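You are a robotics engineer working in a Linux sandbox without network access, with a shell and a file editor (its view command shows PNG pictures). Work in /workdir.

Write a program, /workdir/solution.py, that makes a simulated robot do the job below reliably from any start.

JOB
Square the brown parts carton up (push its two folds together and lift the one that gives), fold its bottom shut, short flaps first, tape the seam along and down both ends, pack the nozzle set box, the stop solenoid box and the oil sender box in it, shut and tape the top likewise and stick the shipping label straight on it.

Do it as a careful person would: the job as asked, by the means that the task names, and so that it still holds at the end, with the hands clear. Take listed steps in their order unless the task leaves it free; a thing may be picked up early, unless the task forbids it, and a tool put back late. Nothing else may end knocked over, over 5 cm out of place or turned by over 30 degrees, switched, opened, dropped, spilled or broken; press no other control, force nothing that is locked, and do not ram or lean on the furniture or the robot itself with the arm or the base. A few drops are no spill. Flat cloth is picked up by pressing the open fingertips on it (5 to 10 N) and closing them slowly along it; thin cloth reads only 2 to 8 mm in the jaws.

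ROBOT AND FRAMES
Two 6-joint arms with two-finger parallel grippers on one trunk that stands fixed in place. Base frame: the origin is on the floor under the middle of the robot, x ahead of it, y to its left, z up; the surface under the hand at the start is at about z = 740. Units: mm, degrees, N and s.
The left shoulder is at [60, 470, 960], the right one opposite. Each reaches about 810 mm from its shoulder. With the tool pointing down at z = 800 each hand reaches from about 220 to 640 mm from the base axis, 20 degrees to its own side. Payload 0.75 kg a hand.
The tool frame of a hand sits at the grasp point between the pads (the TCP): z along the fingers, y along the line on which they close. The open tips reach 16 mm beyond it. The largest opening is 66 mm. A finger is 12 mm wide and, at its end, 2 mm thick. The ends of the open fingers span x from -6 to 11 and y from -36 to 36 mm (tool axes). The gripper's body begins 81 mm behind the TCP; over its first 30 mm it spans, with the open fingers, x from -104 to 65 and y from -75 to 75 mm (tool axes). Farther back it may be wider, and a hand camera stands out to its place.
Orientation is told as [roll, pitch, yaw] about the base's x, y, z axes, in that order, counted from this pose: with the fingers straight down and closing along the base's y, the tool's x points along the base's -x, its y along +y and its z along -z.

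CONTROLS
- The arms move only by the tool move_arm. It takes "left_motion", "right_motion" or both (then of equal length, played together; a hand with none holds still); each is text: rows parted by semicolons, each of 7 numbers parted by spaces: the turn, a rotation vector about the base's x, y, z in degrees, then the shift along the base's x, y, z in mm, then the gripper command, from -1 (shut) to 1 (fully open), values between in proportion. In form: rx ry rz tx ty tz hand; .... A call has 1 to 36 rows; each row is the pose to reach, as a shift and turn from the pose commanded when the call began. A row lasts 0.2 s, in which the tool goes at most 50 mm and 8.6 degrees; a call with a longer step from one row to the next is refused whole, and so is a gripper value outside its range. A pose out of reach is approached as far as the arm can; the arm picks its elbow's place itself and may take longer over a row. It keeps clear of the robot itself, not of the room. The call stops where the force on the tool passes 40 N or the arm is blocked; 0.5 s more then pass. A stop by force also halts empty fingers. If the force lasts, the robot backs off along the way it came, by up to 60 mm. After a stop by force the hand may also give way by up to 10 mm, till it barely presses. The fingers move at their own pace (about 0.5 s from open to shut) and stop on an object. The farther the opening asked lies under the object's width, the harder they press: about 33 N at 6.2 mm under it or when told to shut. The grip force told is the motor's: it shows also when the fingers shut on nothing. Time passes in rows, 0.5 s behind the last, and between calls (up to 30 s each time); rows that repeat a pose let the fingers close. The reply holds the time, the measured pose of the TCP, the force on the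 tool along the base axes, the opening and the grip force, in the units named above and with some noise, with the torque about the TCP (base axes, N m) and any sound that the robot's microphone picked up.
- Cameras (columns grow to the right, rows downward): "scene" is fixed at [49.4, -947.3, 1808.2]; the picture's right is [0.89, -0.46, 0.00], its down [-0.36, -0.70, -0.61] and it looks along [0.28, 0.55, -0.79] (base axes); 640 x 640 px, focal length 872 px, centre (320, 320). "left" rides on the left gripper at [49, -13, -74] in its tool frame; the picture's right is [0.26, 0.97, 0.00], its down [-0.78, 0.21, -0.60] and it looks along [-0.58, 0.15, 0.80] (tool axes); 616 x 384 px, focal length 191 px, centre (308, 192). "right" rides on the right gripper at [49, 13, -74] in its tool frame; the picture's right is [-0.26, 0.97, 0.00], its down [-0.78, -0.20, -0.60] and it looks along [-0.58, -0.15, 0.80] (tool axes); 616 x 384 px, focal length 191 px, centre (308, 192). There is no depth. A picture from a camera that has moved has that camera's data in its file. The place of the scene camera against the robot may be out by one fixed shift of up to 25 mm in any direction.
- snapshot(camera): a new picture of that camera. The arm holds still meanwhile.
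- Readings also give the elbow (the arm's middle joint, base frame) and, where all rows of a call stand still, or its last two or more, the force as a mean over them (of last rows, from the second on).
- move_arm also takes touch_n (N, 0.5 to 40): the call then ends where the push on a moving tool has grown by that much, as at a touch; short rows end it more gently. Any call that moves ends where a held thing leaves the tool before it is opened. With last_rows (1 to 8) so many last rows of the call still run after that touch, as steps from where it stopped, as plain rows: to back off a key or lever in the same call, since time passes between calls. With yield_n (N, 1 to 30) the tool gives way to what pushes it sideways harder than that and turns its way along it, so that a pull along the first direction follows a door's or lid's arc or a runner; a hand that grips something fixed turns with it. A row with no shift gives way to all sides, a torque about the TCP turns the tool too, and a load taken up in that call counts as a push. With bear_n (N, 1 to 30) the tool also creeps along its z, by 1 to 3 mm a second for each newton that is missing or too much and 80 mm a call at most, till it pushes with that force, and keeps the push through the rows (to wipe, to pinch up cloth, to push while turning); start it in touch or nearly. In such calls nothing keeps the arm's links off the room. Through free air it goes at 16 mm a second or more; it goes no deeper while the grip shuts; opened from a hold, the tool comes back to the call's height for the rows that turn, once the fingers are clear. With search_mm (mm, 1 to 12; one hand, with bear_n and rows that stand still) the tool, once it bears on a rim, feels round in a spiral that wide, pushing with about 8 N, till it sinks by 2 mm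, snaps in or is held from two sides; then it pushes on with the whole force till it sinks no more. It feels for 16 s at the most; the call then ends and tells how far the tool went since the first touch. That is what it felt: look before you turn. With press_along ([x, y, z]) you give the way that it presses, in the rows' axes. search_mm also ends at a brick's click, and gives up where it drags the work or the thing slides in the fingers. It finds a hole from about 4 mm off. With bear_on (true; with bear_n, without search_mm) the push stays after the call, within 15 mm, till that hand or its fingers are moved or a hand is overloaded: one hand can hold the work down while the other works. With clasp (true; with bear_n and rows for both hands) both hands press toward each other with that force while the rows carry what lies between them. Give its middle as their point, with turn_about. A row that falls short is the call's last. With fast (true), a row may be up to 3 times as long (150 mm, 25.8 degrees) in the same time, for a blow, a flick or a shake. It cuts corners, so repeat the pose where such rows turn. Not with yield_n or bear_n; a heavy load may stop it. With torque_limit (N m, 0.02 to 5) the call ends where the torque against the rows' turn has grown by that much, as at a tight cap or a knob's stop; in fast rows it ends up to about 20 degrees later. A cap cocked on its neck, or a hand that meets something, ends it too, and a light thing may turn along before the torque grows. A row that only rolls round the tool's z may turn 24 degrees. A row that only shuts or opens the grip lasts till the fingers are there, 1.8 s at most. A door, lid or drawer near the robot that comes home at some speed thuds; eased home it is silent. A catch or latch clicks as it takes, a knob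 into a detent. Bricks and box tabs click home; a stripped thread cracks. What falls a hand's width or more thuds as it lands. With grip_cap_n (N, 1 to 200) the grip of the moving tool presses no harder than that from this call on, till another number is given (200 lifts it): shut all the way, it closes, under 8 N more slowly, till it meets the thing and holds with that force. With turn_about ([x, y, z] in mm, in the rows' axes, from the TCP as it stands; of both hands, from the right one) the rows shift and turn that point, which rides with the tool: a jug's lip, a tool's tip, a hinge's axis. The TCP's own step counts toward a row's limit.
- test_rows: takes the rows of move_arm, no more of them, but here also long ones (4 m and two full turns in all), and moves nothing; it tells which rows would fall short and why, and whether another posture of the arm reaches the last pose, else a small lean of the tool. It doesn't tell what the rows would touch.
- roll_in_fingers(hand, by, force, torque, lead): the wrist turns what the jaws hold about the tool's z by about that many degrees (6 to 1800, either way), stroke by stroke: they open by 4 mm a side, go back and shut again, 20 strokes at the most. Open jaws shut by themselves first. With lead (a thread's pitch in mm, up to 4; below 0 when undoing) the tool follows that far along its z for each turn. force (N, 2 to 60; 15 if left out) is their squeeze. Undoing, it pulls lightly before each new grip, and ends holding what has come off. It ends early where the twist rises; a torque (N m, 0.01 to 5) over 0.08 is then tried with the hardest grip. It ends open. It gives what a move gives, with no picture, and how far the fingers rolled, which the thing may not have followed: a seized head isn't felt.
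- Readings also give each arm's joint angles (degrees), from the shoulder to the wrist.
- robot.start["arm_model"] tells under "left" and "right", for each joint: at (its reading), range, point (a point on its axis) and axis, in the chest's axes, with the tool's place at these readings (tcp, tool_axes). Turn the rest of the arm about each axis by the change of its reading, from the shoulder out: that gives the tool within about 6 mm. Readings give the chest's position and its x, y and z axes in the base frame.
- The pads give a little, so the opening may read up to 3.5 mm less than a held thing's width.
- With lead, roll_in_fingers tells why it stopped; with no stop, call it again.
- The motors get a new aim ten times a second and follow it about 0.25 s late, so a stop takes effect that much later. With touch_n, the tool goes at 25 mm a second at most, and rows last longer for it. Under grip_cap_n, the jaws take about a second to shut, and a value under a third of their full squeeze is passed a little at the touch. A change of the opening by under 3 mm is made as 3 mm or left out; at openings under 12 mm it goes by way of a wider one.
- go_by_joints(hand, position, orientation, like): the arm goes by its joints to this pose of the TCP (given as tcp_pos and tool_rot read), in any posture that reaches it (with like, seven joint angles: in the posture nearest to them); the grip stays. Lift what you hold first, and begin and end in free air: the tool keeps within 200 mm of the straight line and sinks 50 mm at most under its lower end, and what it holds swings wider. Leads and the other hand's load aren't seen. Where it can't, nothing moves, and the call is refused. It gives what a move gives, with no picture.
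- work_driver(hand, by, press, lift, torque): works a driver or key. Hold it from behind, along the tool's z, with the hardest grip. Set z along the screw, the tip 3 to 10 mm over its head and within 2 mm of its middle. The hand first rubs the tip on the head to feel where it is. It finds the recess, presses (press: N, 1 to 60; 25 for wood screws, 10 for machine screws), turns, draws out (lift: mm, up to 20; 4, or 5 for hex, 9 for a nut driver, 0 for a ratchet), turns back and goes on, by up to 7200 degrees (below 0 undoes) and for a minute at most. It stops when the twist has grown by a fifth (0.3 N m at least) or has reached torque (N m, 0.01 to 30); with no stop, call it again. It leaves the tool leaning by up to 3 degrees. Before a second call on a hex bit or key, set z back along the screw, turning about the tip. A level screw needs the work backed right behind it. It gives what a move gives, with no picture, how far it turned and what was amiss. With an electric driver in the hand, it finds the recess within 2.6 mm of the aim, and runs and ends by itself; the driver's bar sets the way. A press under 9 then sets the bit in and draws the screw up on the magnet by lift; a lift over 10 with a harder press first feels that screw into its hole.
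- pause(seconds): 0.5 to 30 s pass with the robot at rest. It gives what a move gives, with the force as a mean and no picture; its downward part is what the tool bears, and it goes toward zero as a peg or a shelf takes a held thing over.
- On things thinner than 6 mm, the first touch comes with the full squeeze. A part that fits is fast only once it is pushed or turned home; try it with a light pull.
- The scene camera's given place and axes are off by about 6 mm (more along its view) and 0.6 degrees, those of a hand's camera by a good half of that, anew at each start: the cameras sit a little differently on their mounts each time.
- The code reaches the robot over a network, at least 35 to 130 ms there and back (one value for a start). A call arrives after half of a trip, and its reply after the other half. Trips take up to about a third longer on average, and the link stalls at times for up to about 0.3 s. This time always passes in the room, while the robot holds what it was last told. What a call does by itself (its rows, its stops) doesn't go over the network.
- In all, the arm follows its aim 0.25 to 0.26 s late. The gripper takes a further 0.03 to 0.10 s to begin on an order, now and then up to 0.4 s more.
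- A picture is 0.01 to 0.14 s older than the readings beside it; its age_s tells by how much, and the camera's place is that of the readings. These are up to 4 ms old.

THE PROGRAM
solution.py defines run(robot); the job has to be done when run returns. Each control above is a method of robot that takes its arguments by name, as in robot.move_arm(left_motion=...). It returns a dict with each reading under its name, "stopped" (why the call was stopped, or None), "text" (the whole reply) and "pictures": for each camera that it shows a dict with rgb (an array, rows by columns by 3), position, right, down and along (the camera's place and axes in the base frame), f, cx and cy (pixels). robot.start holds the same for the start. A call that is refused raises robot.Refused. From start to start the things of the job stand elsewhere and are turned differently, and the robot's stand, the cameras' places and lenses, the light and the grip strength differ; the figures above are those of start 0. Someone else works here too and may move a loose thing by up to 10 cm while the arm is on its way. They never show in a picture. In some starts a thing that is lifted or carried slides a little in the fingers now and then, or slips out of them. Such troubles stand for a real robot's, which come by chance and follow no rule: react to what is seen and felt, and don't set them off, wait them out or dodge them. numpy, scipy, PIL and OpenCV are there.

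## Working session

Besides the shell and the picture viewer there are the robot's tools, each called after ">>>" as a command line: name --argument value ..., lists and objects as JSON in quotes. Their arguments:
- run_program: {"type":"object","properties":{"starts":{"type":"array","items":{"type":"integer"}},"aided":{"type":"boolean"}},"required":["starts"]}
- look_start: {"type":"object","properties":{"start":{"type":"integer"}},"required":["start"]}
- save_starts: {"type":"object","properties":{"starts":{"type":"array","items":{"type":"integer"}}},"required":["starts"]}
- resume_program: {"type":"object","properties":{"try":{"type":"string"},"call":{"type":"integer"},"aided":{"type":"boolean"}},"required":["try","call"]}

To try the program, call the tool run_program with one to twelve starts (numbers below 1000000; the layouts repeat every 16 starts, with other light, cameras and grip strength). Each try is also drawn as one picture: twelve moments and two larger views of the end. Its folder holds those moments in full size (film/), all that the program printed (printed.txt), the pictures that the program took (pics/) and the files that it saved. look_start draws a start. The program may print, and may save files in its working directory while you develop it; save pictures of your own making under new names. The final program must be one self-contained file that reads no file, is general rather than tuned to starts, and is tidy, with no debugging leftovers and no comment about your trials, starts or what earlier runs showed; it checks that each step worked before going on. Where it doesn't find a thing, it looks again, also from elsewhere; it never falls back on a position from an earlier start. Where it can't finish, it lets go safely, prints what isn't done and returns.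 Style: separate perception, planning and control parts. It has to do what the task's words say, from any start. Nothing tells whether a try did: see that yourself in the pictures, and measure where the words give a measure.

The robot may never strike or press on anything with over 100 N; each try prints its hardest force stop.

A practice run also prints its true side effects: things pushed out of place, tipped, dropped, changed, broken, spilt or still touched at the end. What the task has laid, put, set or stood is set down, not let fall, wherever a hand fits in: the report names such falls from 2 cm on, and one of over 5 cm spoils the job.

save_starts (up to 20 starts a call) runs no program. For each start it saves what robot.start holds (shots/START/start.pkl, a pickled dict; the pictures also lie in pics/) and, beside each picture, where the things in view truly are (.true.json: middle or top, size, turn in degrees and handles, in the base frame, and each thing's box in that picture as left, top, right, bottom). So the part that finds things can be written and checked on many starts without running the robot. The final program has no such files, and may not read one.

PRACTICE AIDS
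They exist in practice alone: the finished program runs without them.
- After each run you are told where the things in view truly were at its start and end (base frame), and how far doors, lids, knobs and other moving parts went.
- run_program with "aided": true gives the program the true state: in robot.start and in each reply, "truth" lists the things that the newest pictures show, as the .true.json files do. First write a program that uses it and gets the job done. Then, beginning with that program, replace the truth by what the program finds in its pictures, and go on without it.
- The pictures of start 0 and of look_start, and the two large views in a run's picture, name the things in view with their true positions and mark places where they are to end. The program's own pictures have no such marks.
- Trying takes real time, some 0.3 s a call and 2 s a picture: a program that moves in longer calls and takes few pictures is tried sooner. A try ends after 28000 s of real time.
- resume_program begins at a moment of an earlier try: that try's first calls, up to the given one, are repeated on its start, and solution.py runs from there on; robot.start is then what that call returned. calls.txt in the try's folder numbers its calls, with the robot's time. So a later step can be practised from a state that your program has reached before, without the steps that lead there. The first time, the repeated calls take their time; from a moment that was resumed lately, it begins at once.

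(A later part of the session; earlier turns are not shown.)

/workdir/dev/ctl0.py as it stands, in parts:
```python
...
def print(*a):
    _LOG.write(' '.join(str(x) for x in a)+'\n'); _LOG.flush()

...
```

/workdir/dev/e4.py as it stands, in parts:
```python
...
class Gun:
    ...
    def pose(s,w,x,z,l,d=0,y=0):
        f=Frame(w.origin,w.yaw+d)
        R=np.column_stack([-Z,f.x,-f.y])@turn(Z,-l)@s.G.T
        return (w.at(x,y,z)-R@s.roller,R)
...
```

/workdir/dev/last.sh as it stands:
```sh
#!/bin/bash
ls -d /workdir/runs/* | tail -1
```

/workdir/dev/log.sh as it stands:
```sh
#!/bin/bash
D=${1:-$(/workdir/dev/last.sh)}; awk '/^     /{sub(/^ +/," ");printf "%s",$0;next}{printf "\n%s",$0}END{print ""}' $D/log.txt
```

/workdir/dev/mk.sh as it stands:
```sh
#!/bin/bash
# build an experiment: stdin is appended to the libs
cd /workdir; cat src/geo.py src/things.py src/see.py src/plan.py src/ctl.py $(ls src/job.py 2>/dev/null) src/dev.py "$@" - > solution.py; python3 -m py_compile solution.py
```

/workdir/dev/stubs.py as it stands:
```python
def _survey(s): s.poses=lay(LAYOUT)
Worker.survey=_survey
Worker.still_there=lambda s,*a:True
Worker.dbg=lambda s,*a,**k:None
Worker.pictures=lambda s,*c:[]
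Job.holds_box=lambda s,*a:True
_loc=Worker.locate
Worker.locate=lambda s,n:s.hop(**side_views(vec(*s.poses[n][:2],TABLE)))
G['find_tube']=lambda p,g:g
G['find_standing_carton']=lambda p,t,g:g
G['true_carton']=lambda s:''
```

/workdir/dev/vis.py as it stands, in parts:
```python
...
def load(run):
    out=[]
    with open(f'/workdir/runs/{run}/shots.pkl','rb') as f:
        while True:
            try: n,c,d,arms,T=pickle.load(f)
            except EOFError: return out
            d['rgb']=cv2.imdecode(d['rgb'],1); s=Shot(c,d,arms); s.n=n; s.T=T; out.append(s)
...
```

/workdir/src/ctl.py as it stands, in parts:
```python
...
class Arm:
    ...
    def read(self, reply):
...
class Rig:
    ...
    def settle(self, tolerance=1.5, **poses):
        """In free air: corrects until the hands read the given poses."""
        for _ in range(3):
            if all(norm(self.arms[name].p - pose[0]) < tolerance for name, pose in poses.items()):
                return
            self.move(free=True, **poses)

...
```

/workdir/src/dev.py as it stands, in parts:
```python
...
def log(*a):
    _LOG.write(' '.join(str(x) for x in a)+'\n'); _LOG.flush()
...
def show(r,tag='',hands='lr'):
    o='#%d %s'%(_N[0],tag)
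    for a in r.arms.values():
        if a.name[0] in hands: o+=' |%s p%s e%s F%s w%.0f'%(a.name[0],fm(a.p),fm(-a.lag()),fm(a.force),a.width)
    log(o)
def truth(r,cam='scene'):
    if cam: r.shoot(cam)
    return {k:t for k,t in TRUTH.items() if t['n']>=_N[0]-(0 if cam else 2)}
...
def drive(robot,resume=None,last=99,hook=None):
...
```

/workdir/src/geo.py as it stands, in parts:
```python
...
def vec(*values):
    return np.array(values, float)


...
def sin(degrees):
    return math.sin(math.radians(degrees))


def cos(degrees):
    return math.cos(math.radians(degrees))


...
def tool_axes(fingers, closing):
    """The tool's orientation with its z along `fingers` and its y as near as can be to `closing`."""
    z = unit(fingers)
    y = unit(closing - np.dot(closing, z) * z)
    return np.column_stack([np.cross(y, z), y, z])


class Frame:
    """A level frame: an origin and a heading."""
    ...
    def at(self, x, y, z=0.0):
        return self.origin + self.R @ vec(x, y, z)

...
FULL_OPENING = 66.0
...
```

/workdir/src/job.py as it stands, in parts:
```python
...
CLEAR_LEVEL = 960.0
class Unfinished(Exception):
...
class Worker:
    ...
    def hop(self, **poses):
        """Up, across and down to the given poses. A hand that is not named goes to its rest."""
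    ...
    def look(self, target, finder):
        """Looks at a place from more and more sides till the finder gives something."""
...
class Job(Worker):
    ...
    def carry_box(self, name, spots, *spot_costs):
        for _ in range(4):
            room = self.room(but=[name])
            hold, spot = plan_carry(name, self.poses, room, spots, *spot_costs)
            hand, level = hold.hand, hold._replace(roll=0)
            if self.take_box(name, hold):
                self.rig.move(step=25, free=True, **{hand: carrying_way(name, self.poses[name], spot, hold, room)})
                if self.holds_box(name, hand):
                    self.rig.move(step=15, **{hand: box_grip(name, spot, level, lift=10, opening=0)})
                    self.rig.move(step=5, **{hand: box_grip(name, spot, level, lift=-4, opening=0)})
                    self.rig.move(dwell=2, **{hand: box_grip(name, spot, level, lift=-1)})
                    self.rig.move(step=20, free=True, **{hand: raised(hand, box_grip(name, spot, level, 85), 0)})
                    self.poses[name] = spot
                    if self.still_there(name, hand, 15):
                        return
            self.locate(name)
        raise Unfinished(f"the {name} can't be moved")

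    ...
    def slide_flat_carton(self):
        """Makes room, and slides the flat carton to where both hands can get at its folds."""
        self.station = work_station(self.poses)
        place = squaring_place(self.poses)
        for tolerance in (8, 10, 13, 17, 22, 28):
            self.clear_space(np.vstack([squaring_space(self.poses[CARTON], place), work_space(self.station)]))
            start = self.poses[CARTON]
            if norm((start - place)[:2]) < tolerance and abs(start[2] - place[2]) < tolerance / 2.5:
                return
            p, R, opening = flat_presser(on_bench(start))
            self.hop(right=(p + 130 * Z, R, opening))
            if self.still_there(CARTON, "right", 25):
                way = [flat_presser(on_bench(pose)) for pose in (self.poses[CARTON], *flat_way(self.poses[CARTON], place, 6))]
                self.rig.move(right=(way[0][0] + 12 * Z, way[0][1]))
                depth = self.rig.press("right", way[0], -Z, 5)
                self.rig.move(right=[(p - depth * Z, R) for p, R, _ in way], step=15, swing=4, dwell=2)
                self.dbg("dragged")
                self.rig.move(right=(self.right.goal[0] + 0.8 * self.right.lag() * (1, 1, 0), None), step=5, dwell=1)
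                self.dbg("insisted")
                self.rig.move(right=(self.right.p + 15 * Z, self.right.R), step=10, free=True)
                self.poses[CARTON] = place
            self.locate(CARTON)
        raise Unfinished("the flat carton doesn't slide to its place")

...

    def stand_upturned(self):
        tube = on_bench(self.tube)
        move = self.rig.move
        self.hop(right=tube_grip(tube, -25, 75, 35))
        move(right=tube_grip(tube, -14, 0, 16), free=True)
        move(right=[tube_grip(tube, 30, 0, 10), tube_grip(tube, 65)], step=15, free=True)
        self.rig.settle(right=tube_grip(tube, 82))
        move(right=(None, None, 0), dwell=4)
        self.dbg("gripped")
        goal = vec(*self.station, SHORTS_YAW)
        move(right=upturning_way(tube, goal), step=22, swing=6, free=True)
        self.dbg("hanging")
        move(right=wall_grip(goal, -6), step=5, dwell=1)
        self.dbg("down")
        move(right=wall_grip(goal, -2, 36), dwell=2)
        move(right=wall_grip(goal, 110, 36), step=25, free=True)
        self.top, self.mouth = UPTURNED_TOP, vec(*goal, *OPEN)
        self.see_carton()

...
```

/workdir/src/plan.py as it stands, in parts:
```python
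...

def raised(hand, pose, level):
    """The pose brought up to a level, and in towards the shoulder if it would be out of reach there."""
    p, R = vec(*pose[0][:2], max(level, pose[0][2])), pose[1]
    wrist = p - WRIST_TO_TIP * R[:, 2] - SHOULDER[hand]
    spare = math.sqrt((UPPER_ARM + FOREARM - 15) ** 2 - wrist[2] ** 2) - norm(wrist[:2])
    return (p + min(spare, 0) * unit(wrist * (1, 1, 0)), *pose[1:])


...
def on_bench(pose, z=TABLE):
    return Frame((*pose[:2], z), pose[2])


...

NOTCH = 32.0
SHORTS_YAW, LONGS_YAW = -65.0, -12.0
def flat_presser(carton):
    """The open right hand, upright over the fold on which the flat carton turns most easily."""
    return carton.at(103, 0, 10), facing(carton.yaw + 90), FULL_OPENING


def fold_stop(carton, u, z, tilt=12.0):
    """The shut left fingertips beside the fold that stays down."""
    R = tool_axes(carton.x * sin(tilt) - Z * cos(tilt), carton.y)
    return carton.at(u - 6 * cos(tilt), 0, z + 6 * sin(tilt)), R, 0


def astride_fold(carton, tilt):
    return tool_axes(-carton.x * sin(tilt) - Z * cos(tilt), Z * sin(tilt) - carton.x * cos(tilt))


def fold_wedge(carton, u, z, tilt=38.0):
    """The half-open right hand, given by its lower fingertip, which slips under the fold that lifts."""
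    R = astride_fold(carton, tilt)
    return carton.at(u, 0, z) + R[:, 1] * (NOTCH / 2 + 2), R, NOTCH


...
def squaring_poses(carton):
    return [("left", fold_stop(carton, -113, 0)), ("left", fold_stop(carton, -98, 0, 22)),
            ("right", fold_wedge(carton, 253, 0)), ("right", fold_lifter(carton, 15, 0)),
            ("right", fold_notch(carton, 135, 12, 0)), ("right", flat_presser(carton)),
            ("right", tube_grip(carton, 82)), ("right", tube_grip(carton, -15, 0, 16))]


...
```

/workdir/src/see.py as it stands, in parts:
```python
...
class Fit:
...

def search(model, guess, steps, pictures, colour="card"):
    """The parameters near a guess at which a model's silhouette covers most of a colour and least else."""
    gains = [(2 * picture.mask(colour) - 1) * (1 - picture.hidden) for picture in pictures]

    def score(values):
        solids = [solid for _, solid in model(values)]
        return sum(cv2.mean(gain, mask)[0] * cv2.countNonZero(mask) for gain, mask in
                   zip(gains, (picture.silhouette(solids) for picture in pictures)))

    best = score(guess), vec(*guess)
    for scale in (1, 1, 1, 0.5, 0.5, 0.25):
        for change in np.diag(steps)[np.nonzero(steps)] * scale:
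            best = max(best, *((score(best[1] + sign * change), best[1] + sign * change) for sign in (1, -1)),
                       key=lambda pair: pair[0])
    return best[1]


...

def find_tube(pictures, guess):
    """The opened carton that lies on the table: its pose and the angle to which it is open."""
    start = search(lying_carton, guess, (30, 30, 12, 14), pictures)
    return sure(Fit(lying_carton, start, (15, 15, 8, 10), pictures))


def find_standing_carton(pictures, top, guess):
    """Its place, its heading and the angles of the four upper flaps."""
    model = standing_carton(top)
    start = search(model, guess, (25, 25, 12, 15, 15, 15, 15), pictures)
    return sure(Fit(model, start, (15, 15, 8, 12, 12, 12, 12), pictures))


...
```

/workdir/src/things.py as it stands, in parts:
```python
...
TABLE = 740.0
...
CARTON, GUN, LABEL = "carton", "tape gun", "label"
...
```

```bash
cd /workdir; dev/mk.sh <<'EOF'
def pad(carton,angle,squeeze,level,tilt=25):
    return fold_wedge2(carton,101+140*cos(angle)-squeeze,level+7+140*sin(angle),tilt)
def fold_wedge2(carton,u,z,tilt):
    R=astride_fold(carton,tilt)
    return carton.at(u,0,z)+R[:,1]*33+Z*2*sin(tilt),R,66
def open_tube(self,carton):
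    move=self.rig.move
    S=lambda u,z:fold_stop(carton,u,z,20)
    self.hop(left=S(-110,70),right=fold_wedge2(carton,252,70,25))
    move(left=S(-110,12),right=fold_wedge2(carton,252,12,25),free=True)
    move(left=S(-110,-5),right=fold_wedge2(carton,252,-5,25),step=4,dwell=1)
    low=self.left.p[2]-S(0,0)[0][2]; level=self.right.p[2]-fold_wedge2(carton,0,0,25)[0][2]
    self.dbg("touch %.0f %.0f"%(low,level))
    move(left=S(-110,low),right=pad(carton,0,-11,level),dwell=1); self.dbg('eased')
    move(left=S(-95,low-1),right=pad(carton,0,10,level),step=4); self.dbg('pushed')
    for a in (4,8,15,25):
        move(right=pad(carton,a,14,level),step=4); self.dbg('a%d'%a)
    for a,s,t in ((45,10,25),(60,8,30),(75,8,35),(90,6,40)):
        move(right=pad(carton,a,s,level,t),step=8); self.dbg('a%d'%a)
    raise Unfinished('x')
Job.open_tube=open_tube
def run(robot): drive(robot,resume=('076_start2',2))
EOF
```

```text
(no output)
```

>>> resume_program --try "076_start2" --call 51 --aided true

```text
start 2: the program ran to its end; ended at 82 s after 25 calls; force stops 1, the hardest at 43 N; side effects: pk carton right is still touched; pk carton back is still touched; pk carton left is still touched; picture: runs/078_start2/film.png
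truly, at the start (base frame, mm): brown parts carton middle [390.0, -63.0, 742.0], turned -94.0 degrees; nozzle set box middle [224.0, 260.0, 756.0], turned 66.0 degrees; brown parts carton inside top [346.0, -60.0, 813.0], turned -94.0 degrees; stop solenoid box middle [317.0, 104.0, 762.0], turned -113.0 degrees; oil sender box middle [335.0, 281.0, 760.0], turned -20.0 degrees; shipping label middle [449.0, 228.0, 815.0], turned -58.0 degrees; label feeder middle [477.0, 245.0, 777.0], turned -58.0 degrees; brown parts carton left bottom flap middle [310.0, -28.0, 748.0], turned to 0.0 degrees (shut 90.0, open 0.0); brown parts carton front bottom flap middle [304.0, -57.0, 742.0], turned to 0.0 degrees (shut 90.0, open 0.0); brown parts carton back bottom flap middle [294.0, -197.0, 751.0], turned to 0.0 degrees (shut 90.0, open 0.0); brown parts carton left wall middle [393.0, -33.0, 748.0], turned to 2.0 degrees (shut 90.0, open 0.0); brown parts carton back wall middle [381.0, -203.0, 751.0], turned to 178.0 degrees (shut 90.0, open 0.0); brown parts carton left top flap middle [475.0, -39.0, 748.0], turned to 0.0 degrees (shut 90.0, open 0.0); brown parts carton front top flap middle [477.0, -70.0, 742.0], turned to 0.0 degrees (shut 90.0, open 0.0); brown parts carton back top flap middle [467.0, -209.0, 751.0], turned to 0.0 degrees (shut 90.0, open 0.0)
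truly, at the end (base frame, mm): brown parts carton middle [400.0, -31.0, 743.0], turned -103.0 degrees; nozzle set box middle [224.0, 260.0, 756.0], turned 66.0 degrees; brown parts carton inside top [357.0, -21.0, 815.0], turned -103.0 degrees; stop solenoid box middle [307.0, 173.0, 762.0], turned -90.0 degrees; oil sender box middle [335.0, 281.0, 760.0], turned -20.0 degrees; shipping label middle [449.0, 228.0, 815.0], turned -58.0 degrees; brown parts carton left wall middle [419.0, 55.0, 813.0], turned to 78.4 degrees (shut 90.0, open 0.0); brown parts carton back wall middle [394.0, -57.0, 884.0], turned to 101.6 degrees (shut 90.0, open 0.0); brown parts carton left top flap middle [500.0, 37.0, 813.0], turned to 0.0 degrees (shut 90.0, open 0.0); brown parts carton right wall middle [375.0, -144.0, 814.0], turned to 78.4 degrees (shut 90.0, open 0.0); brown parts carton left bottom flap middle [339.0, 73.0, 813.0], turned to 0.0 degrees (shut 90.0, open 0.0); brown parts carton back top flap middle [478.0, -76.0, 884.0], turned to 0.0 degrees (shut 90.0, open 0.0); brown parts carton back bottom flap middle [310.0, -38.0, 884.0], turned to 0.0 degrees (shut 90.0, open 0.0); brown parts carton right top flap middle [455.0, -162.0, 814.0], turned to -0.0 degrees (shut 90.0, open 0.0); brown parts carton right bottom flap middle [294.0, -125.0, 814.0], turned to -0.0 degrees (shut 90.0, open 0.0); brown parts carton front top flap middle [484.0, -50.0, 743.0], turned to 0.1 degrees (shut 90.0, open 0.0)
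truly, parts that move: brown parts carton left bottom flap turns from 90 (shut) to 0 (open) degrees: 0 at the start, 0 to 0 on the way, 0 at the end; brown parts carton front bottom flap turns from 90 (shut) to 0 (open) degrees: 0 at the start, 0 to 0.3 on the way, 0.3 at the end; brown parts carton back bottom flap turns from 90 (shut) to 0 (open) degrees: 0 at the start, 0 to 0 on the way, 0 at the end; brown parts carton left wall turns from 90 (shut) to 0 (open) degrees: 2 at the start, 2 to 78.4 on the way, 78.4 at the end; brown parts carton back wall turns from 90 (shut) to 0 (open) degrees: 178 at the start, 101.6 to 178 on the way, 101.6 at the end; brown parts carton left top flap turns from 90 (shut) to 0 (open) degrees: 0 at the start, 0 to 0 on the way, 0 at the end; brown parts carton front top flap turns from 90 (shut) to 0 (open) degrees: 0 at the start, 0 to 0.1 on the way, 0.1 at the end; brown parts carton back top flap turns from 90 (shut) to 0 (open) degrees: 0 at the start, 0 to 0 on the way, 0 at the end
```

```bash
cd /workdir; dev/log.sh | cut -c1-200
```

```text
== ck2 @51 t=58.0 square the carton
#55 touch 2 -0 |l p407,59,744 e2,-4,7 F-9,10,10 w0 |r p357,-269,755 e2,1,5 F-17,-8,25 w66 CARTON(385,-56,742)y-99t0 lw=2
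#57 eased |l p407,60,747 e2,-3,3 F4,-2,-3 w0 |r p357,-271,762 e2,-1,1 F2,0,-2 w66 CARTON(385,-56,742)y-99t0 lw=2
#59 pushed |l p410,54,744 e7,5,2 F-6,12,4 w0 |r p361,-258,759 e3,-8,-2 F-6,-12,5 w66 CARTON(387,-51,742)y-99t0 lw=2
#61 a4 |l p411,55,744 e8,6,1 F-4,13,5 w0 |r p360,-256,766 e2,-10,-5 F-4,-12,-4 w66 CARTON(387,-50,744)y-99t1 lw=2
#63 a8 |l p411,55,744 e9,7,1 F-3,13,4 w0 |r p361,-255,777 e2,-10,-4 F-2,-12,-4 w66 CARTON(388,-50,747)y-99t3 lw=2
#65 a15 |l p412,56,744 e10,7,1 F-3,14,5 w0 |r p361,-253,793 e2,-11,-5 F-3,-14,-2 w66 CARTON(389,-48,752)y-100t6 lw=2
#67 a25 |l p413,57,744 e10,8,1 F-2,15,8 w0 |r p363,-248,816 e3,-15,-5 F-4,-18,-1 w66 CARTON(390,-47,758)y-100t9 lw=2
#69 a45 |l p418,61,744 e15,13,1 F-3,20,12 w0 |r p371,-234,857 e7,-25,-4 F-7,-29,4 w66 CARTON(395,-40,771)y-99t17 lw=2
  STOP#71 stopped in row 5 (right hand): the force on the tool passed its limit  []
#71 a60 |l p424,69,743 e21,21,1 F0,2,4 w0 |r p379,-222,878 e-0,-0,-0 F2,0,1 w66 CARTON(402,-31,775)y-99t20 lw=2
#73 a75 |l p426,73,744 e23,25,1 F1,2,-1 w0 |r p375,-153,904 e2,-0,2 F-4,-5,1 w66 CARTON(398,-34,748)y-102t3 lw=66
#75 a90 |l p432,75,749 e29,26,6 F2,10,9 w0 |r p383,-129,905 e5,-9,-4 F-5,-14,0 w66 CARTON(400,-31,743)y-103t1 lw=78
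UNFINISHED x
```

```bash
cd /workdir; cat > /tmp/sq.py <<'EOF'
def fold_wedge2(carton,u,z,tilt):
    R=astride_fold(carton,tilt)
    return carton.at(u,0,z)+R[:,1]*33+Z*2*sin(tilt),R,66
def open_tube(self,carton):
    move=self.rig.move
    S=lambda u,z:fold_stop(carton,u,z,20)
    def pad(angle,squeeze,z,tilt=25): return fold_wedge2(carton,101+140*cos(angle)-squeeze,level+z+140*sin(angle),tilt)
    self.hop(left=S(-110,70),right=fold_wedge2(carton,252,70,25))
    move(left=S(-110,12),right=fold_wedge2(carton,252,12,25),free=True)
    move(left=S(-110,-5),right=fold_wedge2(carton,252,-5,25),step=4,dwell=1)
    low=self.left.p[2]-S(0,0)[0][2]; level=self.right.p[2]-fold_wedge2(carton,0,0,25)[0][2]
    for z in HEIGHTS:
        move(left=S(-110,low),right=pad(0,-11,z),dwell=1)
        move(right=pad(0,-1,z),step=4); show(self.rig,'z%d'%z,'r')
        move(left=S(-93,low-1),right=pad(0,10,z),step=4)
        move(right=[pad(5,16,z+3),pad(12,16,z+3)],step=4); self.dbg('z%d'%z)
        if TRUTH['carton left wall']['now']>3: break
        move(right=pad(2,10,z),step=6); move(left=S(-104,low),right=pad(0,-6,z),step=4)
        t=truth(self.rig)['carton']; carton=Frame((t['centre'][0]+3,t['centre'][1]+5,740),t['yaw'])
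    raise Unfinished('x')
Job.open_tube=open_tube
def run(robot): drive(robot,resume=('076_start2',2))
EOF
dev/mk.sh /tmp/sq.py <<'EOF'
HEIGHTS=(15,13,11,9,7,5)
EOF
```

```text
(no output)
```

>>> resume_program --try "076_start2" --call 51 --aided true

```text
start 2: the program ran to its end; ended at 122 s after 52 calls; force stops 0; side effects: none; picture: runs/079_start2/film.png
truly, at the start (base frame, mm): brown parts carton middle [390.0, -63.0, 742.0], turned -94.0 degrees; nozzle set box middle [224.0, 260.0, 756.0], turned 66.0 degrees; brown parts carton inside top [346.0, -60.0, 813.0], turned -94.0 degrees; stop solenoid box middle [317.0, 104.0, 762.0], turned -113.0 degrees; oil sender box middle [335.0, 281.0, 760.0], turned -20.0 degrees; shipping label middle [449.0, 228.0, 815.0], turned -58.0 degrees; label feeder middle [477.0, 245.0, 777.0], turned -58.0 degrees; brown parts carton left bottom flap middle [310.0, -28.0, 748.0], turned to 0.0 degrees (shut 90.0, open 0.0); brown parts carton front bottom flap middle [304.0, -57.0, 742.0], turned to 0.0 degrees (shut 90.0, open 0.0); brown parts carton back bottom flap middle [294.0, -197.0, 751.0], turned to 0.0 degrees (shut 90.0, open 0.0); brown parts carton left wall middle [393.0, -33.0, 748.0], turned to 2.0 degrees (shut 90.0, open 0.0); brown parts carton back wall middle [381.0, -203.0, 751.0], turned to 178.0 degrees (shut 90.0, open 0.0); brown parts carton left top flap middle [475.0, -39.0, 748.0], turned to 0.0 degrees (shut 90.0, open 0.0); brown parts carton front top flap middle [477.0, -70.0, 742.0], turned to 0.0 degrees (shut 90.0, open 0.0); brown parts carton back top flap middle [467.0, -209.0, 751.0], turned to 0.0 degrees (shut 90.0, open 0.0)
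truly, at the end (base frame, mm): brown parts carton middle [393.0, -53.0, 742.0], turned -103.0 degrees; nozzle set box middle [224.0, 260.0, 756.0], turned 66.0 degrees; brown parts carton inside top [349.0, -43.0, 813.0], turned -103.0 degrees; stop solenoid box middle [307.0, 173.0, 762.0], turned -90.0 degrees; oil sender box middle [335.0, 281.0, 760.0], turned -20.0 degrees; shipping label middle [449.0, 228.0, 815.0], turned -58.0 degrees; brown parts carton right wall middle [356.0, -219.0, 744.0], turned to 2.0 degrees (shut 90.0, open 0.0); brown parts carton left wall middle [399.0, -23.0, 748.0], turned to 2.0 degrees (shut 90.0, open 0.0); brown parts carton back wall middle [362.0, -189.0, 751.0], turned to 178.0 degrees (shut 90.0, open 0.0); brown parts carton right bottom flap middle [275.0, -201.0, 744.0], turned to -0.0 degrees (shut 90.0, open 0.0); brown parts carton left top flap middle [480.0, -41.0, 748.0], turned to 0.0 degrees (shut 90.0, open 0.0); brown parts carton left bottom flap middle [319.0, -5.0, 748.0], turned to 0.0 degrees (shut 90.0, open 0.0); brown parts carton back top flap middle [447.0, -208.0, 751.0], turned to 0.0 degrees (shut 90.0, open 0.0); brown parts carton back bottom flap middle [278.0, -171.0, 751.0], turned to 0.0 degrees (shut 90.0, open 0.0); brown parts carton front top flap middle [477.0, -72.0, 742.0], turned to 0.1 degrees (shut 90.0, open 0.0); brown parts carton front bottom flap middle [309.0, -34.0, 742.0], turned to 0.1 degrees (shut 90.0, open 0.0)
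truly, parts that move: brown parts carton left bottom flap turns from 90 (shut) to 0 (open) degrees: 0 at the start, 0 to 0 on the way, 0 at the end; brown parts carton front bottom flap turns from 90 (shut) to 0 (open) degrees: 0 at the start, 0 to 0.1 on the way, 0.1 at the end; brown parts carton back bottom flap turns from 90 (shut) to 0 (open) degrees: 0 at the start, 0 to 0 on the way, 0 at the end; brown parts carton left wall turns from 90 (shut) to 0 (open) degrees: 2 at the start, 2 to 2 on the way, 2 at the end; brown parts carton back wall turns from 90 (shut) to 0 (open) degrees: 178 at the start, 178 to 178 on the way, 178 at the end; brown parts carton left top flap turns from 90 (shut) to 0 (open) degrees: 0 at the start, 0 to 0 on the way, 0 at the end; brown parts carton front top flap turns from 90 (shut) to 0 (open) degrees: 0 at the start, 0 to 0.1 on the way, 0.1 at the end; brown parts carton back top flap turns from 90 (shut) to 0 (open) degrees: 0 at the start, 0 to 0 on the way, 0 at the end
```

```bash
cd /workdir; dev/log.sh | cut -c1-200
```

```text
== ck2 @51 t=58.0 square the carton
#57 z15 |r p359,-261,771 e3,-0,1 F-4,-2,2 w66
#59 z15 |l p407,43,748 e4,-3,5 F-4,4,1 w0 |r p361,-241,803 e1,-0,1 F-0,-1,-3 w66 CARTON(385,-60,742)y-99t0 lw=2
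#65 z13 |r p358,-265,769 e3,-1,1 F-4,-2,2 w66
#67 z13 |l p408,39,748 e4,-3,5 F-3,4,2 w0 |r p360,-245,801 e2,-0,1 F-1,-0,-4 w66 CARTON(385,-63,742)y-99t0 lw=2
#73 z11 |r p357,-268,767 e3,-0,2 F-4,-3,1 w66
#75 z11 |l p405,37,746 e3,-3,3 F-4,4,1 w0 |r p359,-247,799 e2,0,1 F0,0,-4 w66 CARTON(385,-69,742)y-100t0 lw=2
#81 z9 |r p354,-275,764 e3,-1,1 F-4,-2,3 w66
#83 z9 |l p416,38,749 e11,6,6 F-3,16,8 w0 |r p356,-265,791 e2,-11,-4 F-4,-14,-4 w66 CARTON(391,-62,750)y-101t5 lw=2
#89 z7 |r p352,-266,762 e2,-0,1 F-4,-3,3 w66
#91 z7 |l p421,46,748 e12,7,5 F-3,15,9 w0 |r p355,-257,790 e1,-10,-3 F-4,-14,-3 w66 CARTON(393,-55,750)y-102t5 lw=2
#97 z5 |r p352,-259,760 e3,-0,1 F-4,-2,2 w66
#99 z5 |l p425,54,744 e11,9,1 F-3,16,6 w0 |r p354,-251,787 e1,-12,-5 F-5,-14,-3 w66 CARTON(397,-49,750)y-103t5 lw=2
UNFINISHED x
```

```bash
cd /workdir; python3 - <<'EOF'
exec(open('/workdir/dev/vis.py').read())
S=load('078_start2')
for s in (S[0],S[-1]):
    for k,t in s.T.items():
        if k.endswith('wall') or k=='carton': print(k,{a:b for a,b in t.items() if a not in('name','box','n')})
EOF
python3 - <<'EOF'
import json,glob
d=json.load(open(glob.glob('/workdir/shots/2/pics/*scene.true.json')[0])) if glob.glob('/workdir/shots/2/pics/*scene.true.json') else None
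print(glob.glob('/workdir/shots/2/*'))
EOF
```

```text
carton {'centre': [385.0, -56.0, 742.0], 'size': [200.0, 101.0, 4.0], 'yaw': -99.0, 'tilt': 0, 'foot_top_z': [740.0, 743.0]}
carton back wall {'centre': [363.0, -194.0, 751.0], 'moves': 'turns', 'axis': [-0.99, 0.16, 0.0], 'pivot': [347.0, -293.0, 749.0], 'now': 178.0, 'shut_open': [90.0, 0.0]}
carton left wall {'centre': [390.0, -26.0, 748.0], 'moves': 'turns', 'axis': [-0.99, 0.16, 0.0], 'pivot': [379.0, -95.0, 749.0], 'now': 2.0, 'shut_open': [90.0, 0.0]}
carton {'centre': [400.0, -31.0, 743.0], 'size': [200.0, 101.0, 4.0], 'yaw': -103.0, 'tilt': 1, 'foot_top_z': [740.0, 746.0]}
carton left wall {'centre': [419.0, 55.0, 813.0], 'moves': 'turns', 'axis': [-0.98, 0.22, 0.0], 'pivot': [416.0, 40.0, 881.0], 'now': 78.4, 'shut_open': [90.0, 0.0]}
carton back wall {'centre': [394.0, -57.0, 884.0], 'moves': 'turns', 'axis': [-0.98, 0.22, 0.0], 'pivot': [372.0, -155.0, 883.0], 'now': 101.6, 'shut_open': [90.0, 0.0]}
['/workdir/shots/2/start.pkl', '/workdir/shots/2/pics']
```

```bash
cd /workdir; awk '/def fold_stop/{p=1} /def tube_grip/{p=0} p' runs/074_start0/solution.py | grep -v '^$'; awk '/def square_carton/{p=1} /def steps/{p=0} p' runs/074_start0/solution.py | head -16; dev/log.sh runs/074_start0 | grep -B3 -A1 pushed | cut -c1-160; sed -n '/def run/,$p' runs/009_start2/solution.py | head -20; ls runs/009_start2
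```

```text
    def square_carton(self):
        carton = on_bench(self.poses[CARTON])
        self.hop(left=fold_pusher(carton, -1, -113, 70, 18), right=fold_pusher(carton, 1, 253, 70, 35))
        level = self.push_folds(carton)
        self.dbg("pushed")
        self.overbend(carton, level, 36)
        guess = vec(*self.poses[CARTON], 90)
        self.tube = self.look(carton.at(0, 0, 70), lambda pictures: find_tube(pictures, guess))
        log("tube", self.tube)

  STOP#58 stopped in row 5 (right hand): the force on the tool passed its limit  []
#65 locate carton -> None 396,-160,-89 err 4,3,0
== ck2 @65 t=90.5 square the carton
#73 pushed |l p398,-53,745 e4,3,4 F2,-2,-2 w0 |r p402,-400,843 e-0,-0,-0 F-2,1,-3 w0 CARTON(392,-161,742)y-89t0 lw=29
#78 left off |l p394,-6,961 e-0,-0,-0 F-0,0,-3 w0 |r p400,-250,876 e3,4,11 F2,-2,18 w32 CARTON(394,-162,742)y-89t0 lw=92
def run(robot):
    a=Arms(robot); a.watch=['carton','blue tape gun']; a.state('right')
    def tl(d): return math.sin(math.radians(d)),math.cos(math.radians(d))
    for tL,tR in [(20,45),(20,35),(27,45),(20,25),(10,45)]:
        print('=====',tL,tR)
        T=a.truth('scene'); c=T['carton']; o=vec(*c['centre'][:2],740); u=turn(Z,c['yaw'])@X; v=np.cross(Z,u)
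        P=lambda uu,vv,z:o+uu*u+vv*v+z*Z
        s,k=tl(tL); RL=tool_axes(u*s-Z*k,v); s,k=tl(tR); RR=tool_axes(-u*s-Z*k,-v)
        # reference: upper tip corner in u, lower tip corner in z
        L=lambda uu,z:(P(uu-6*tl(tL)[1],0,z+6*tl(tL)[0])-16*RL[:,2],RL,-1); Rr=lambda uu,z:(P(uu+6*tl(tR)[1],0,z+6*tl(tR)[0])-16*RR[:,2],RR,-1)
        a.go(left=L(-115,60),right=Rr(255,60))
        a.go(left=L(-115,-3),right=Rr(255,-3),step=20,hold=2); a.show('down')
        zl=a.pose('left')[0][2]-L(0,0)[0][2]; zr=a.pose('right')[0][2]-Rr(0,0)[0][2]; print(round(zl,1),round(zr,1))
        a.go(left=L(-100,zl-3),right=Rr(240,zr-4),step=5)
        a.go(left=L(-94,zl-3),right=Rr(226,zr-4),step=5); a.show('contact')
        for d,z in [(16,30),(22,35),(28,40),(34,45)]:
            ok=a.go(left=L(-100+min(d,20)*.7,zl-1),right=Rr(240-d,zr+z),step=3); a.show();T=a.state()
            if not ok or T['carton left wall']['now']>4: break
        a.go(left=L(-120,zl+5),right=Rr(260,zr+15),step=5)
        a.go(left=L(-120,100),right=Rr(260,100)); T=a.state()
calls.txt
film
film.png
log.txt
pics
printed.txt
solution.py
```

```bash
cd /workdir; cat runs/009_start2/log.txt | sed 's/ r\[[^]]*\]//g; s/w0.0//g; s/b[bt]f=[-0-9.]* //g; s/[lf][bt]f=[-0-9.]* //g; s/bw=[0-9.]* //' | paste -sd' ' | sed 's/ #/\n#/g; s/  */ /g' | head -14 | cut -c1-200; echo; cat runs/010_start2/log.txt | sed 's/ r\[[^]]*\]//g; s/w0.0//g; s/b[bt]f=[-0-9.]* //g; s/[lf][bt]f=[-0-9.]* //g; s/bw=[0-9.]* //' | paste -sd' ' | sed 's/ #/\n#/g; s/  */ /g' | head -8 | cut -c1-200; cat runs/008_start2/log.txt | grep -c "lw=2$"; grep -A14 "def push_folds" runs/074_start0/solution.py; grep -A5 "def fold_pusher\|def fold_arc" runs/074_start0/solution.py
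```

```text
 CARTON(390,-63,742)y-94t0 lw=2 ===== 20 45
#4 down t=4.9 |l p396,67,763 e-3,4,9 er1 F-9,13,17 w0 |r p367,-334,760 e-4,-1,8 er2 F-3,1,2 w0 5.5 4.6
#6 contact t=7.5 |l p399,51,763 e2,9,3 er1 F-3,9,4 w0 |r p367,-308,760 e-6,-4,4 er2 F-3,-3,1 w0
#7 t=10.4 |l p401,48,763 e4,11,2 er1 F-5,11,5 w0 |r p371,-309,786 e-2,-7,-4 er2 F3,-4,-4 w0 CARTON(392,-58,749)y-95t4 GUN(398,-516,769)y29t0 lw=2
#9 t=11.6 |l p401,48,763 e4,14,2 er1 F-6,15,8 w0 |r p372,-308,791 e-2,-12,-4 er2 F1,-13,-3 w0 CARTON(393,-58,751)y-95t5 GUN(398,-516,769)y29t0 lw=2
#11 t=12.9 |l p401,48,763 e4,14,2 er1 F-6,17,7 w0 |r p373,-303,796 e-1,-13,-4 er2 F-0,-16,-1 w0 CARTON(393,-59,742)y-95t0 GUN(398,-516,769)y29t0 lw=17.2 CARTON(394,-59,742)y-94t0 GUN(398,-516,769)y29t
#18 down t=19.7 |l p401,68,762 e-2,1,8 er1 F-6,6,10 w0 |r p369,-330,760 e-6,-2,7 er2 F-7,-3,6 w0 5.3 3.7
#20 contact t=22.2 |l p404,55,763 e2,9,3 er1 F-4,11,8 w0 |r p371,-302,762 e-6,-3,6 er2 F-4,-2,1 w0
#21 t=25.2 |l p403,51,763 e2,11,2 er1 F-4,12,6 w0 |r p372,-304,784 e-6,-7,-6 er3 F0,-5,-4 w0 CARTON(393,-55,746)y-95t2 GUN(398,-516,769)y29t0 lw=5.1 CARTON(393,-56,742)y-95t0 GUN(398,-516,769)y29t0 lw
#28 down t=31.6 |l p400,72,764 e-4,0,10 er1 F-9,12,16 w0 |r p364,-325,760 e-6,0,7 er2 F-7,-1,8 w0 6.6 4.4
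#30 contact t=34.1 |l p404,58,764 e2,8,3 er1 F-5,9,5 w0 |r p367,-302,760 e-5,-5,4 er2 F-5,-4,2 w0
#31 t=37.1 |l p405,56,764 e3,11,1 er1 F-6,14,6 w0 |r p370,-302,787 e-3,-7,-3 er2 F4,-6,-4 w0 CARTON(395,-53,747)y-96t2 GUN(398,-516,769)y29t0 lw=7.6 CARTON(395,-54,742)y-96t0 GUN(398,-516,769)y29t0 lw
#38 down t=43.5 |l p407,72,763 e-1,1,9 er1 F-1,3,9 w0 |r p366,-321,762 e-1,-1,8 er2 F1,-0,2 w0 5.6 5.4
#40 contact t=46.0 |l p408,59,763 e2,9,3 er1 F-5,11,8 w0 |r p366,-295,764 e-5,-4,6 er2 F-4,-3,2 w0

 STOP stopped in row 6 (left hand): the force on the tool passed its limit at 40 []
#3 down t=4.8 |l p397,69,764 e0,0,0 er0 F0,0,1 w10 |r p365,-334,762 e0,0,0 er0 F3,1,-4 w0 6.6 5.0
#5 contact t=7.6 |l p401,46,767 e4,5,6 er0 F-4,9,5 w0 |r p374,-310,762 e1,-8,4 er1 F-3,-11,5 w0
#6 15 t=9.5 |l p403,48,766 e5,7,6 er0 F-4,15,9 w0 |r p373,-305,793 e-1,-13,-6 er2 F-2,-15,-2 w0 CARTON(395,-58,751)y-94t5 lw=2
#8 30 t=11.3 |l p403,49,767 e6,8,6 er0 F-5,16,9 w0 |r p376,-300,826 e2,-16,-5 er2 F-3,-16,-1 w0 CARTON(395,-56,761)y-94t11 lw=2
#10 50 t=13.2 |l p407,54,766 e10,13,6 er0 F-7,22,15 w0 |r p387,-285,867 e11,-27,-1 er3 F-3,-30,5 w0 CARTON(401,-49,773)y-94t18 lw=2.1 STOP stopped in row 7 (right hand): the arm was blocked (hand on s
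#12 70 t=15.1 |l p409,56,767 e12,15,6 er1 F-0,2,4 w0 |r p410,-276,889 e0,0,0 er0 F2,0,1 w0 CARTON(407,-46,779)y-91t22 lw=2
#14 90 t=18.9 |l p408,54,766 e11,14,6 er1 F1,-1,-0 w0 |r p378,-174,899 e-4,-4,-1 er0 F-4,-3,0 w0 CARTON(406,-56,742)y-91t0 lw=2
7
    def push_folds(self, carton):
        """Pushes the folds together and lifts the one that gives. Returns the table's level as felt."""
        def stay(u, z, tilt=18):
            return fold_pusher(carton, -1, u, z, tilt)

        def lift(u, z):
            return fold_pusher(carton, 1, u, z, 35)

        move = self.rig.move
        move(left=stay(-113, 15), right=lift(253, 15), free=True)
        move(left=stay(-113, -8), right=lift(253, -8), step=5, dwell=1)
        low, level = self.left.p[2] - stay(0, 0)[0][2], self.right.p[2] - lift(0, 0)[0][2]
        move(left=[stay(-100, low - 3), stay(-94, low - 4)], right=[lift(240, level - 4), lift(226, level - 4)], step=5)
        move(right=[fold_lifter(carton, angle, squeeze, level) for angle, squeeze in
                    ((6, 20), (11, 20), (15, 20), (22, 14), (30, 14), (40, 10), (50, 10))], step=8)
def fold_pusher(carton, side, u, z, tilt):
    """Shut fingertips against the fold that stays (side -1) or the one that lifts (side 1)."""
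    R = tool_axes(-side * carton.x * sin(tilt) - Z * cos(tilt), -side * carton.y)
    return carton.at(u + side * 6 * cos(tilt), 0, z + 6 * sin(tilt)), R, 0
```

```bash
cd /workdir; python3 - <<'EOF'
p=open('src/plan.py').read()
a=p.index('def fold_stop'); b=p.index('def tube_grip')
p=p[:a]+'''def fold_stop(carton, u, z, tilt=20.0):
    """The shut left fingertips beside the fold that stays down, given by their front and their lowest edge."""
    R = tool_axes(carton.x * sin(tilt) - Z * cos(tilt), carton.y)
    return carton.at(u - 2.3 * cos(tilt), 0, z + 8.4 * sin(tilt)), R, 0


def astride_fold(carton, tilt):
    return tool_axes(-carton.x * sin(tilt) - Z * cos(tilt), Z * sin(tilt) - carton.x * cos(tilt))


def fold_lifter(carton, angle, squeeze, z, tilt=25.0):
    """The open right hand with its lower fingertip on the fold that gives, once that has risen to an angle."""
    R = astride_fold(carton, tilt)
    tip = carton.at(100 + 140 * cos(angle) - squeeze, 0, z + 140 * sin(angle) + 2 * sin(tilt))
    return tip + R[:, 1] * FULL_OPENING / 2, R, FULL_OPENING


def fold_notch(carton, angle, squeeze, opening=NOTCH):
    """The right fingers astride the lifted fold once the carton has opened to an angle."""
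    bisector, depth = 90 - angle / 2, min(NOTCH / 2 / math.tan(math.radians(angle / 2)) - 4, 25) + squeeze
    return (carton.at(100 + 140 * cos(angle) - depth * sin(bisector), 0, 3.5 + 140 * sin(angle) - depth * cos(bisector)),
            astride_fold(carton, min(bisector, 55)), opening)


'''+p[b:]
p=p.replace('''[("left", fold_stop(carton, -113, 0)), ("left", fold_stop(carton, -98, 0, 22)),
            ("right", fold_wedge(carton, 253, 0)), ("right", fold_lifter(carton, 15, 0)),
            ("right", fold_notch(carton, 135, 12, 0)), ("right", flat_presser(carton)),''','''[("left", fold_stop(carton, -113, 0)), ("left", fold_stop(carton, -95, 0)),
            ("right", fold_lifter(carton, 0, -12, 0)), ("right", fold_notch(carton, 45, -25)),
            ("right", fold_notch(carton, 135, 10)), ("right", flat_presser(carton)),''')
p=p.replace('NOTCH = 32.0','NOTCH, FOLD_LEVEL = 36.0, 7.8')
open('src/plan.py','w').write(p)
j=open('src/job.py').read()
j=j.replace('''                self.dbg("dragged")\n''','').replace('''                self.dbg("insisted")\n''','')
a=j.index('    def open_tube'); b=j.index('    def stand_upturned')
j=j[:a]+'''    def feel_table(self, **poses):
        """Lowers the hands on to the table at these poses. Gives how much higher than thought they find it."""
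        self.hop(**{hand: lifted(pose, 70) for hand, pose in poses.items()})
        self.rig.move(free=True, **{hand: lifted(pose, 10) for hand, pose in poses.items()})
        self.rig.move(step=4, dwell=1, **{hand: lifted(pose, -5) for hand, pose in poses.items()})
        return [self.rig.arms[hand].p[2] - pose[0][2] for hand, pose in poses.items()]

    def crack_open(self, carton, height):
        """Pushes the folds together and lifts the one that gives. It only gives to a push right on the creases."""
        move = self.rig.move
        low, level = self.feel_table(left=fold_stop(carton, -110, 0), right=fold_lifter(carton, 0, -12, 0))
        self.dbg("touch %.1f %.1f" % (low, level))
        level += height
        move(left=fold_stop(carton, -110, low + 1), right=fold_lifter(carton, 0, -10, level), free=True)
        self.rig.settle(0.8, right=fold_lifter(carton, 0, -4, level))
        show(self.rig, "settled %.1f" % (self.right.p[2] - fold_lifter(carton, 0, -4, level)[0][2]))
        move(left=fold_stop(carton, -91, low), step=4)
        show(self.rig, "met")
        move(left=fold_stop(carton, -91, low - 7), step=4)
        self.dbg("planted")
        for angle, squeeze in ((2, 8), (9, 14), (11, 21), (13, 28)):
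            move(right=fold_lifter(carton, angle, squeeze - 4, level), step=4)
            self.dbg("sq%d" % squeeze)
        move(right=[fold_lifter(carton, angle, squeeze, level) for angle, squeeze in ((22, 12), (35, 2), (50, -4))], step=6)
        self.dbg("50")
        move(right=[fold_lifter(carton, angle, -4, level) for angle in (62, 74)], step=8)
        self.dbg("74")
        move(right=[fold_lifter(carton, 58, -6, level), fold_lifter(carton, 48, -12, level), fold_lifter(carton, 48, -40, level)],
             step=8, free=True)
        move(left=fold_stop(carton, -120, 30), free=True)

    def overbend(self, carton, angle):
        """Leans the half-open carton well past square, since card springs back."""
        move = self.rig.move
        self.hop(left=fold_stop(carton, -115, 70), right=fold_notch(carton, angle, -60))
        move(left=[fold_stop(carton, -112, 10), fold_stop(carton, -104, 0)], right=fold_notch(carton, angle, 0), step=12)
        self.dbg("notch")
        move(right=[fold_notch(carton, a, 4) for a in np.arange(angle, 80, 8)] + [fold_notch(carton, 88, 8)], step=8)
        self.dbg("88")
        move(left=[fold_stop(carton, -114, 25), fold_stop(carton, -170, CLEAR_LEVEL - TABLE)], free=True)
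        move(right=[fold_notch(carton, a, 9) for a in (100, 112, 124, 137)], step=8, dwell=1)
        self.dbg("136")
        move(right=[fold_notch(carton, a, squeeze, FULL_OPENING) for a, squeeze in ((124, 8), (112, 4), (102, -5), (96, -50))],
             step=8, free=True)
        self.dbg("released")

    def square_carton(self):
        self.tube = vec(*self.poses[CARTON], 0)
        heights = itertools.cycle(FOLD_LEVEL + vec(0, 1.5, -1.5))
        for _ in range(9):
            carton, angle = on_bench(self.tube), self.tube[3]
            if angle < 20:
                self.crack_open(carton, next(heights))
            else:
                self.overbend(carton, angle)
            guesses = [vec(*self.tube[:3], angle) for angle in (3, 50, 90)]
            self.tube = self.look(carton.at(0, 0, 70), lambda pictures: find_tube(pictures, guesses))
            log("tube", self.tube)
            if self.tube is None:
                break
            if self.tube[3] > 86:
                return
        raise Unfinished("the carton doesn't open")

'''+j[b:]
open('src/job.py','w').write(j)
p=open('src/plan.py').read()
p=p.replace('''def raised(hand''','''def lifted(pose, by):
    return (pose[0] + by * Z, *pose[1:])


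def raised(hand''')
open('src/plan.py','w').write(p)
s=open('src/see.py').read()
s=s.replace('''def search(model, guess, steps, pictures, colour="card"):
    """The parameters near a guess at which''','''def search(model, guesses, steps, pictures, colour="card"):
    """The parameters near some guess at which''')
s=s.replace('''    best = score(guess), vec(*guess)
''','''    best = max(((score(guess), guess) for guess in guesses), key=lambda pair: pair[0])
''')
s=s.replace('''def find_tube(pictures, guess):''','''def find_tube(pictures, guesses):''').replace("search(lying_carton, guess,","search(lying_carton, guesses,").replace("search(model, guess, (25","search(model, [guess], (25")
open('src/see.py','w').write(s)
c=open('src/ctl.py').read()
c=c.replace("for _ in range(3):\n            if all(norm","for _ in range(4):\n            if all(norm")
open('src/ctl.py','w').write(c)
EOF
sed -i "s/G\['find_tube'\]=.*/G['find_tube']=lambda p,g,_n=[0]:(_n.append(0),g[1+len(_n)%2])[1]/" dev/stubs.py; echo "G['show']=lambda *a,**k:None" >> dev/stubs.py
dev/mk.sh <<'EOF'
def run(robot): drive(robot)
EOF
python3 dev/fake.py 2 13; dev/mk.sh <<'EOF'
def run(robot): drive(robot,resume=('076_start2',2))
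EOF
```

```text
2 | == ck4 @58 t=100 END
13 | == ck4 @95 t=154 END
```

>>> resume_program --try "076_start2" --call 51 --aided true

```text
start 2: the program ran to its end; ended at 127 s after 55 calls; force stops 1, the hardest at 40 N; side effects: none; picture: runs/080_start2/film.png
truly, at the start (base frame, mm): brown parts carton middle [390.0, -63.0, 742.0], turned -94.0 degrees; nozzle set box middle [224.0, 260.0, 756.0], turned 66.0 degrees; brown parts carton inside top [346.0, -60.0, 813.0], turned -94.0 degrees; stop solenoid box middle [317.0, 104.0, 762.0], turned -113.0 degrees; oil sender box middle [335.0, 281.0, 760.0], turned -20.0 degrees; shipping label middle [449.0, 228.0, 815.0], turned -58.0 degrees; label feeder middle [477.0, 245.0, 777.0], turned -58.0 degrees; brown parts carton left bottom flap middle [310.0, -28.0, 748.0], turned to 0.0 degrees (shut 90.0, open 0.0); brown parts carton front bottom flap middle [304.0, -57.0, 742.0], turned to 0.0 degrees (shut 90.0, open 0.0); brown parts carton back bottom flap middle [294.0, -197.0, 751.0], turned to 0.0 degrees (shut 90.0, open 0.0); brown parts carton left wall middle [393.0, -33.0, 748.0], turned to 2.0 degrees (shut 90.0, open 0.0); brown parts carton back wall middle [381.0, -203.0, 751.0], turned to 178.0 degrees (shut 90.0, open 0.0); brown parts carton left top flap middle [475.0, -39.0, 748.0], turned to 0.0 degrees (shut 90.0, open 0.0); brown parts carton front top flap middle [477.0, -70.0, 742.0], turned to 0.0 degrees (shut 90.0, open 0.0); brown parts carton back top flap middle [467.0, -209.0, 751.0], turned to 0.0 degrees (shut 90.0, open 0.0)
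truly, at the end (base frame, mm): brown parts carton middle [415.0, 71.0, 742.0], turned -97.0 degrees; nozzle set box middle [224.0, 260.0, 756.0], turned 66.0 degrees; brown parts carton inside top [371.0, 76.0, 813.0], turned -97.0 degrees; stop solenoid box middle [304.0, 226.0, 762.0], turned -87.0 degrees; oil sender box middle [336.0, 287.0, 760.0], turned -23.0 degrees; shipping label middle [449.0, 228.0, 815.0], turned -58.0 degrees; label feeder middle [477.0, 246.0, 777.0], turned -58.0 degrees; brown parts carton left wall middle [420.0, 111.0, 781.0], turned to 30.4 degrees (shut 90.0, open 0.0); brown parts carton right wall middle [395.0, -89.0, 778.0], turned to 30.4 degrees (shut 90.0, open 0.0); brown parts carton left top flap middle [502.0, 101.0, 781.0], turned to 0.0 degrees (shut 90.0, open 0.0); brown parts carton left bottom flap middle [338.0, 121.0, 780.0], turned to 1.5 degrees (shut 90.0, open 0.0); brown parts carton right bottom flap middle [313.0, -79.0, 777.0], turned to -0.0 degrees (shut 90.0, open 0.0); brown parts carton right top flap middle [477.0, -100.0, 777.0], turned to -0.0 degrees (shut 90.0, open 0.0); brown parts carton back wall middle [400.0, -49.0, 816.0], turned to 149.6 degrees (shut 90.0, open 0.0); brown parts carton back bottom flap middle [314.0, -38.0, 816.0], turned to 0.0 degrees (shut 90.0, open 0.0); brown parts carton back top flap middle [486.0, -60.0, 816.0], turned to 0.0 degrees (shut 90.0, open 0.0)
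truly, parts that move: brown parts carton left bottom flap turns from 90 (shut) to 0 (open) degrees: 0 at the start, 0 to 1.5 on the way, 1.5 at the end; brown parts carton front bottom flap turns from 90 (shut) to 0 (open) degrees: 0 at the start, 0 to 0.1 on the way, 0 at the end; brown parts carton back bottom flap turns from 90 (shut) to 0 (open) degrees: 0 at the start, 0 to 0 on the way, 0 at the end; brown parts carton left wall turns from 90 (shut) to 0 (open) degrees: 2 at the start, 2 to 75.4 on the way, 30.4 at the end; brown parts carton back wall turns from 90 (shut) to 0 (open) degrees: 178 at the start, 104.6 to 178 on the way, 149.6 at the end; brown parts carton left top flap turns from 90 (shut) to 0 (open) degrees: 0 at the start, 0 to 0 on the way, 0 at the end; brown parts carton front top flap turns from 90 (shut) to 0 (open) degrees: 0 at the start, 0 to 0.6 on the way, 0.6 at the end; brown parts carton back top flap turns from 90 (shut) to 0 (open) degrees: 0 at the start, 0 to 0 on the way, 0 at the end
```

```bash
cd /workdir; dev/log.sh | cut -c1-200 | head -50
```

```text
== ck2 @51 t=58.0 square the carton
#55 touch 0.9 -0.4 |l p405,59,744 e0,-1,6 F-3,6,18 w0 |r p357,-270,754 e2,1,5 F-17,-7,25 w66 CARTON(385,-56,742)y-99t0 lw=2
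#61 settled 1.3 |l p402,61,745 e-1,-0,1 F4,-3,-4 w0 |r p357,-264,763 e-0,-0,-0 F-1,0,-2 w66
#62 met |l p408,45,744 e6,4,0 F-4,11,4 w0 |r p359,-267,764 e2,-3,0 F-1,-5,-2 w66
#63 planted |l p411,43,744 e9,2,7 F-5,14,12 w0 |r p360,-268,764 e3,-4,1 F-1,-9,-2 w66 CARTON(390,-62,742)y-100t0 lw=2
#65 sq8 |l p412,43,744 e11,2,7 F-4,15,12 w0 |r p358,-267,763 e1,-12,-4 F-4,-19,0 w66 CARTON(391,-61,742)y-100t0 lw=2
#67 sq14 |l p414,45,744 e12,4,7 F-5,18,16 w0 |r p357,-263,774 e-2,-16,-10 F-5,-21,-3 w66 CARTON(392,-60,742)y-101t0 lw=7
#69 sq21 |l p418,47,744 e16,6,7 F-5,19,20 w0 |r p359,-259,777 e-1,-20,-12 F-6,-27,-2 w66 CARTON(395,-57,742)y-101t0 lw=8
#71 sq28 |l p422,51,744 e20,10,7 F-4,24,20 w0 |r p360,-255,781 e-0,-23,-13 F-8,-31,0 w66 CARTON(398,-53,742)y-102t0 lw=10
#73 50 |l p420,45,744 e18,4,7 F1,8,4 w0 |r p364,-216,869 e0,-2,-1 F-1,-4,-3 w66 CARTON(395,-61,744)y-102t1 lw=49
#75 74 |l p417,42,744 e15,1,8 F1,7,8 w0 |r p369,-165,893 e-2,-3,-3 F-6,-7,-0 w66 CARTON(390,-65,742)y-103t0 lw=75
tube [ 392.3  -62.8 -101.2   27.3]
#86 notch |l p413,41,744 e0,-1,1 F-6,8,6 w0 |r p355,-258,798 e2,1,-4 F-3,-1,4 w36 CARTON(389,-68,742)y-102t0 lw=27
#88 88 |l p427,52,744 e14,11,1 F-1,19,9 w0 |r p385,-164,863 e9,-14,-4 F-8,-26,7 w52 CARTON(403,-55,742)y-102t0 lw=75
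  STOP#90 stopped in row 5 (right hand): the held thing left the tool; the comma []
#92 136 |l p430,105,979 e0,0,3 F1,-0,-2 w0 |r p397,-46,871 e3,10,43 F-15,-17,27 w45 CARTON(415,70,742)y-96t0 lw=73
#94 released |l p431,105,981 e1,1,4 F2,-2,-1 w0 |r p371,-172,912 e-0,-0,-0 F4,3,-2 w66 CARTON(415,71,742)y-97t0 lw=30
tube [418.8  76.8 -96.8  30.6]
  STOP#106 stopped in row 4 (left hand): the force on the tool passed its limit a []
UNFINISHED something is in the way of the hands
```

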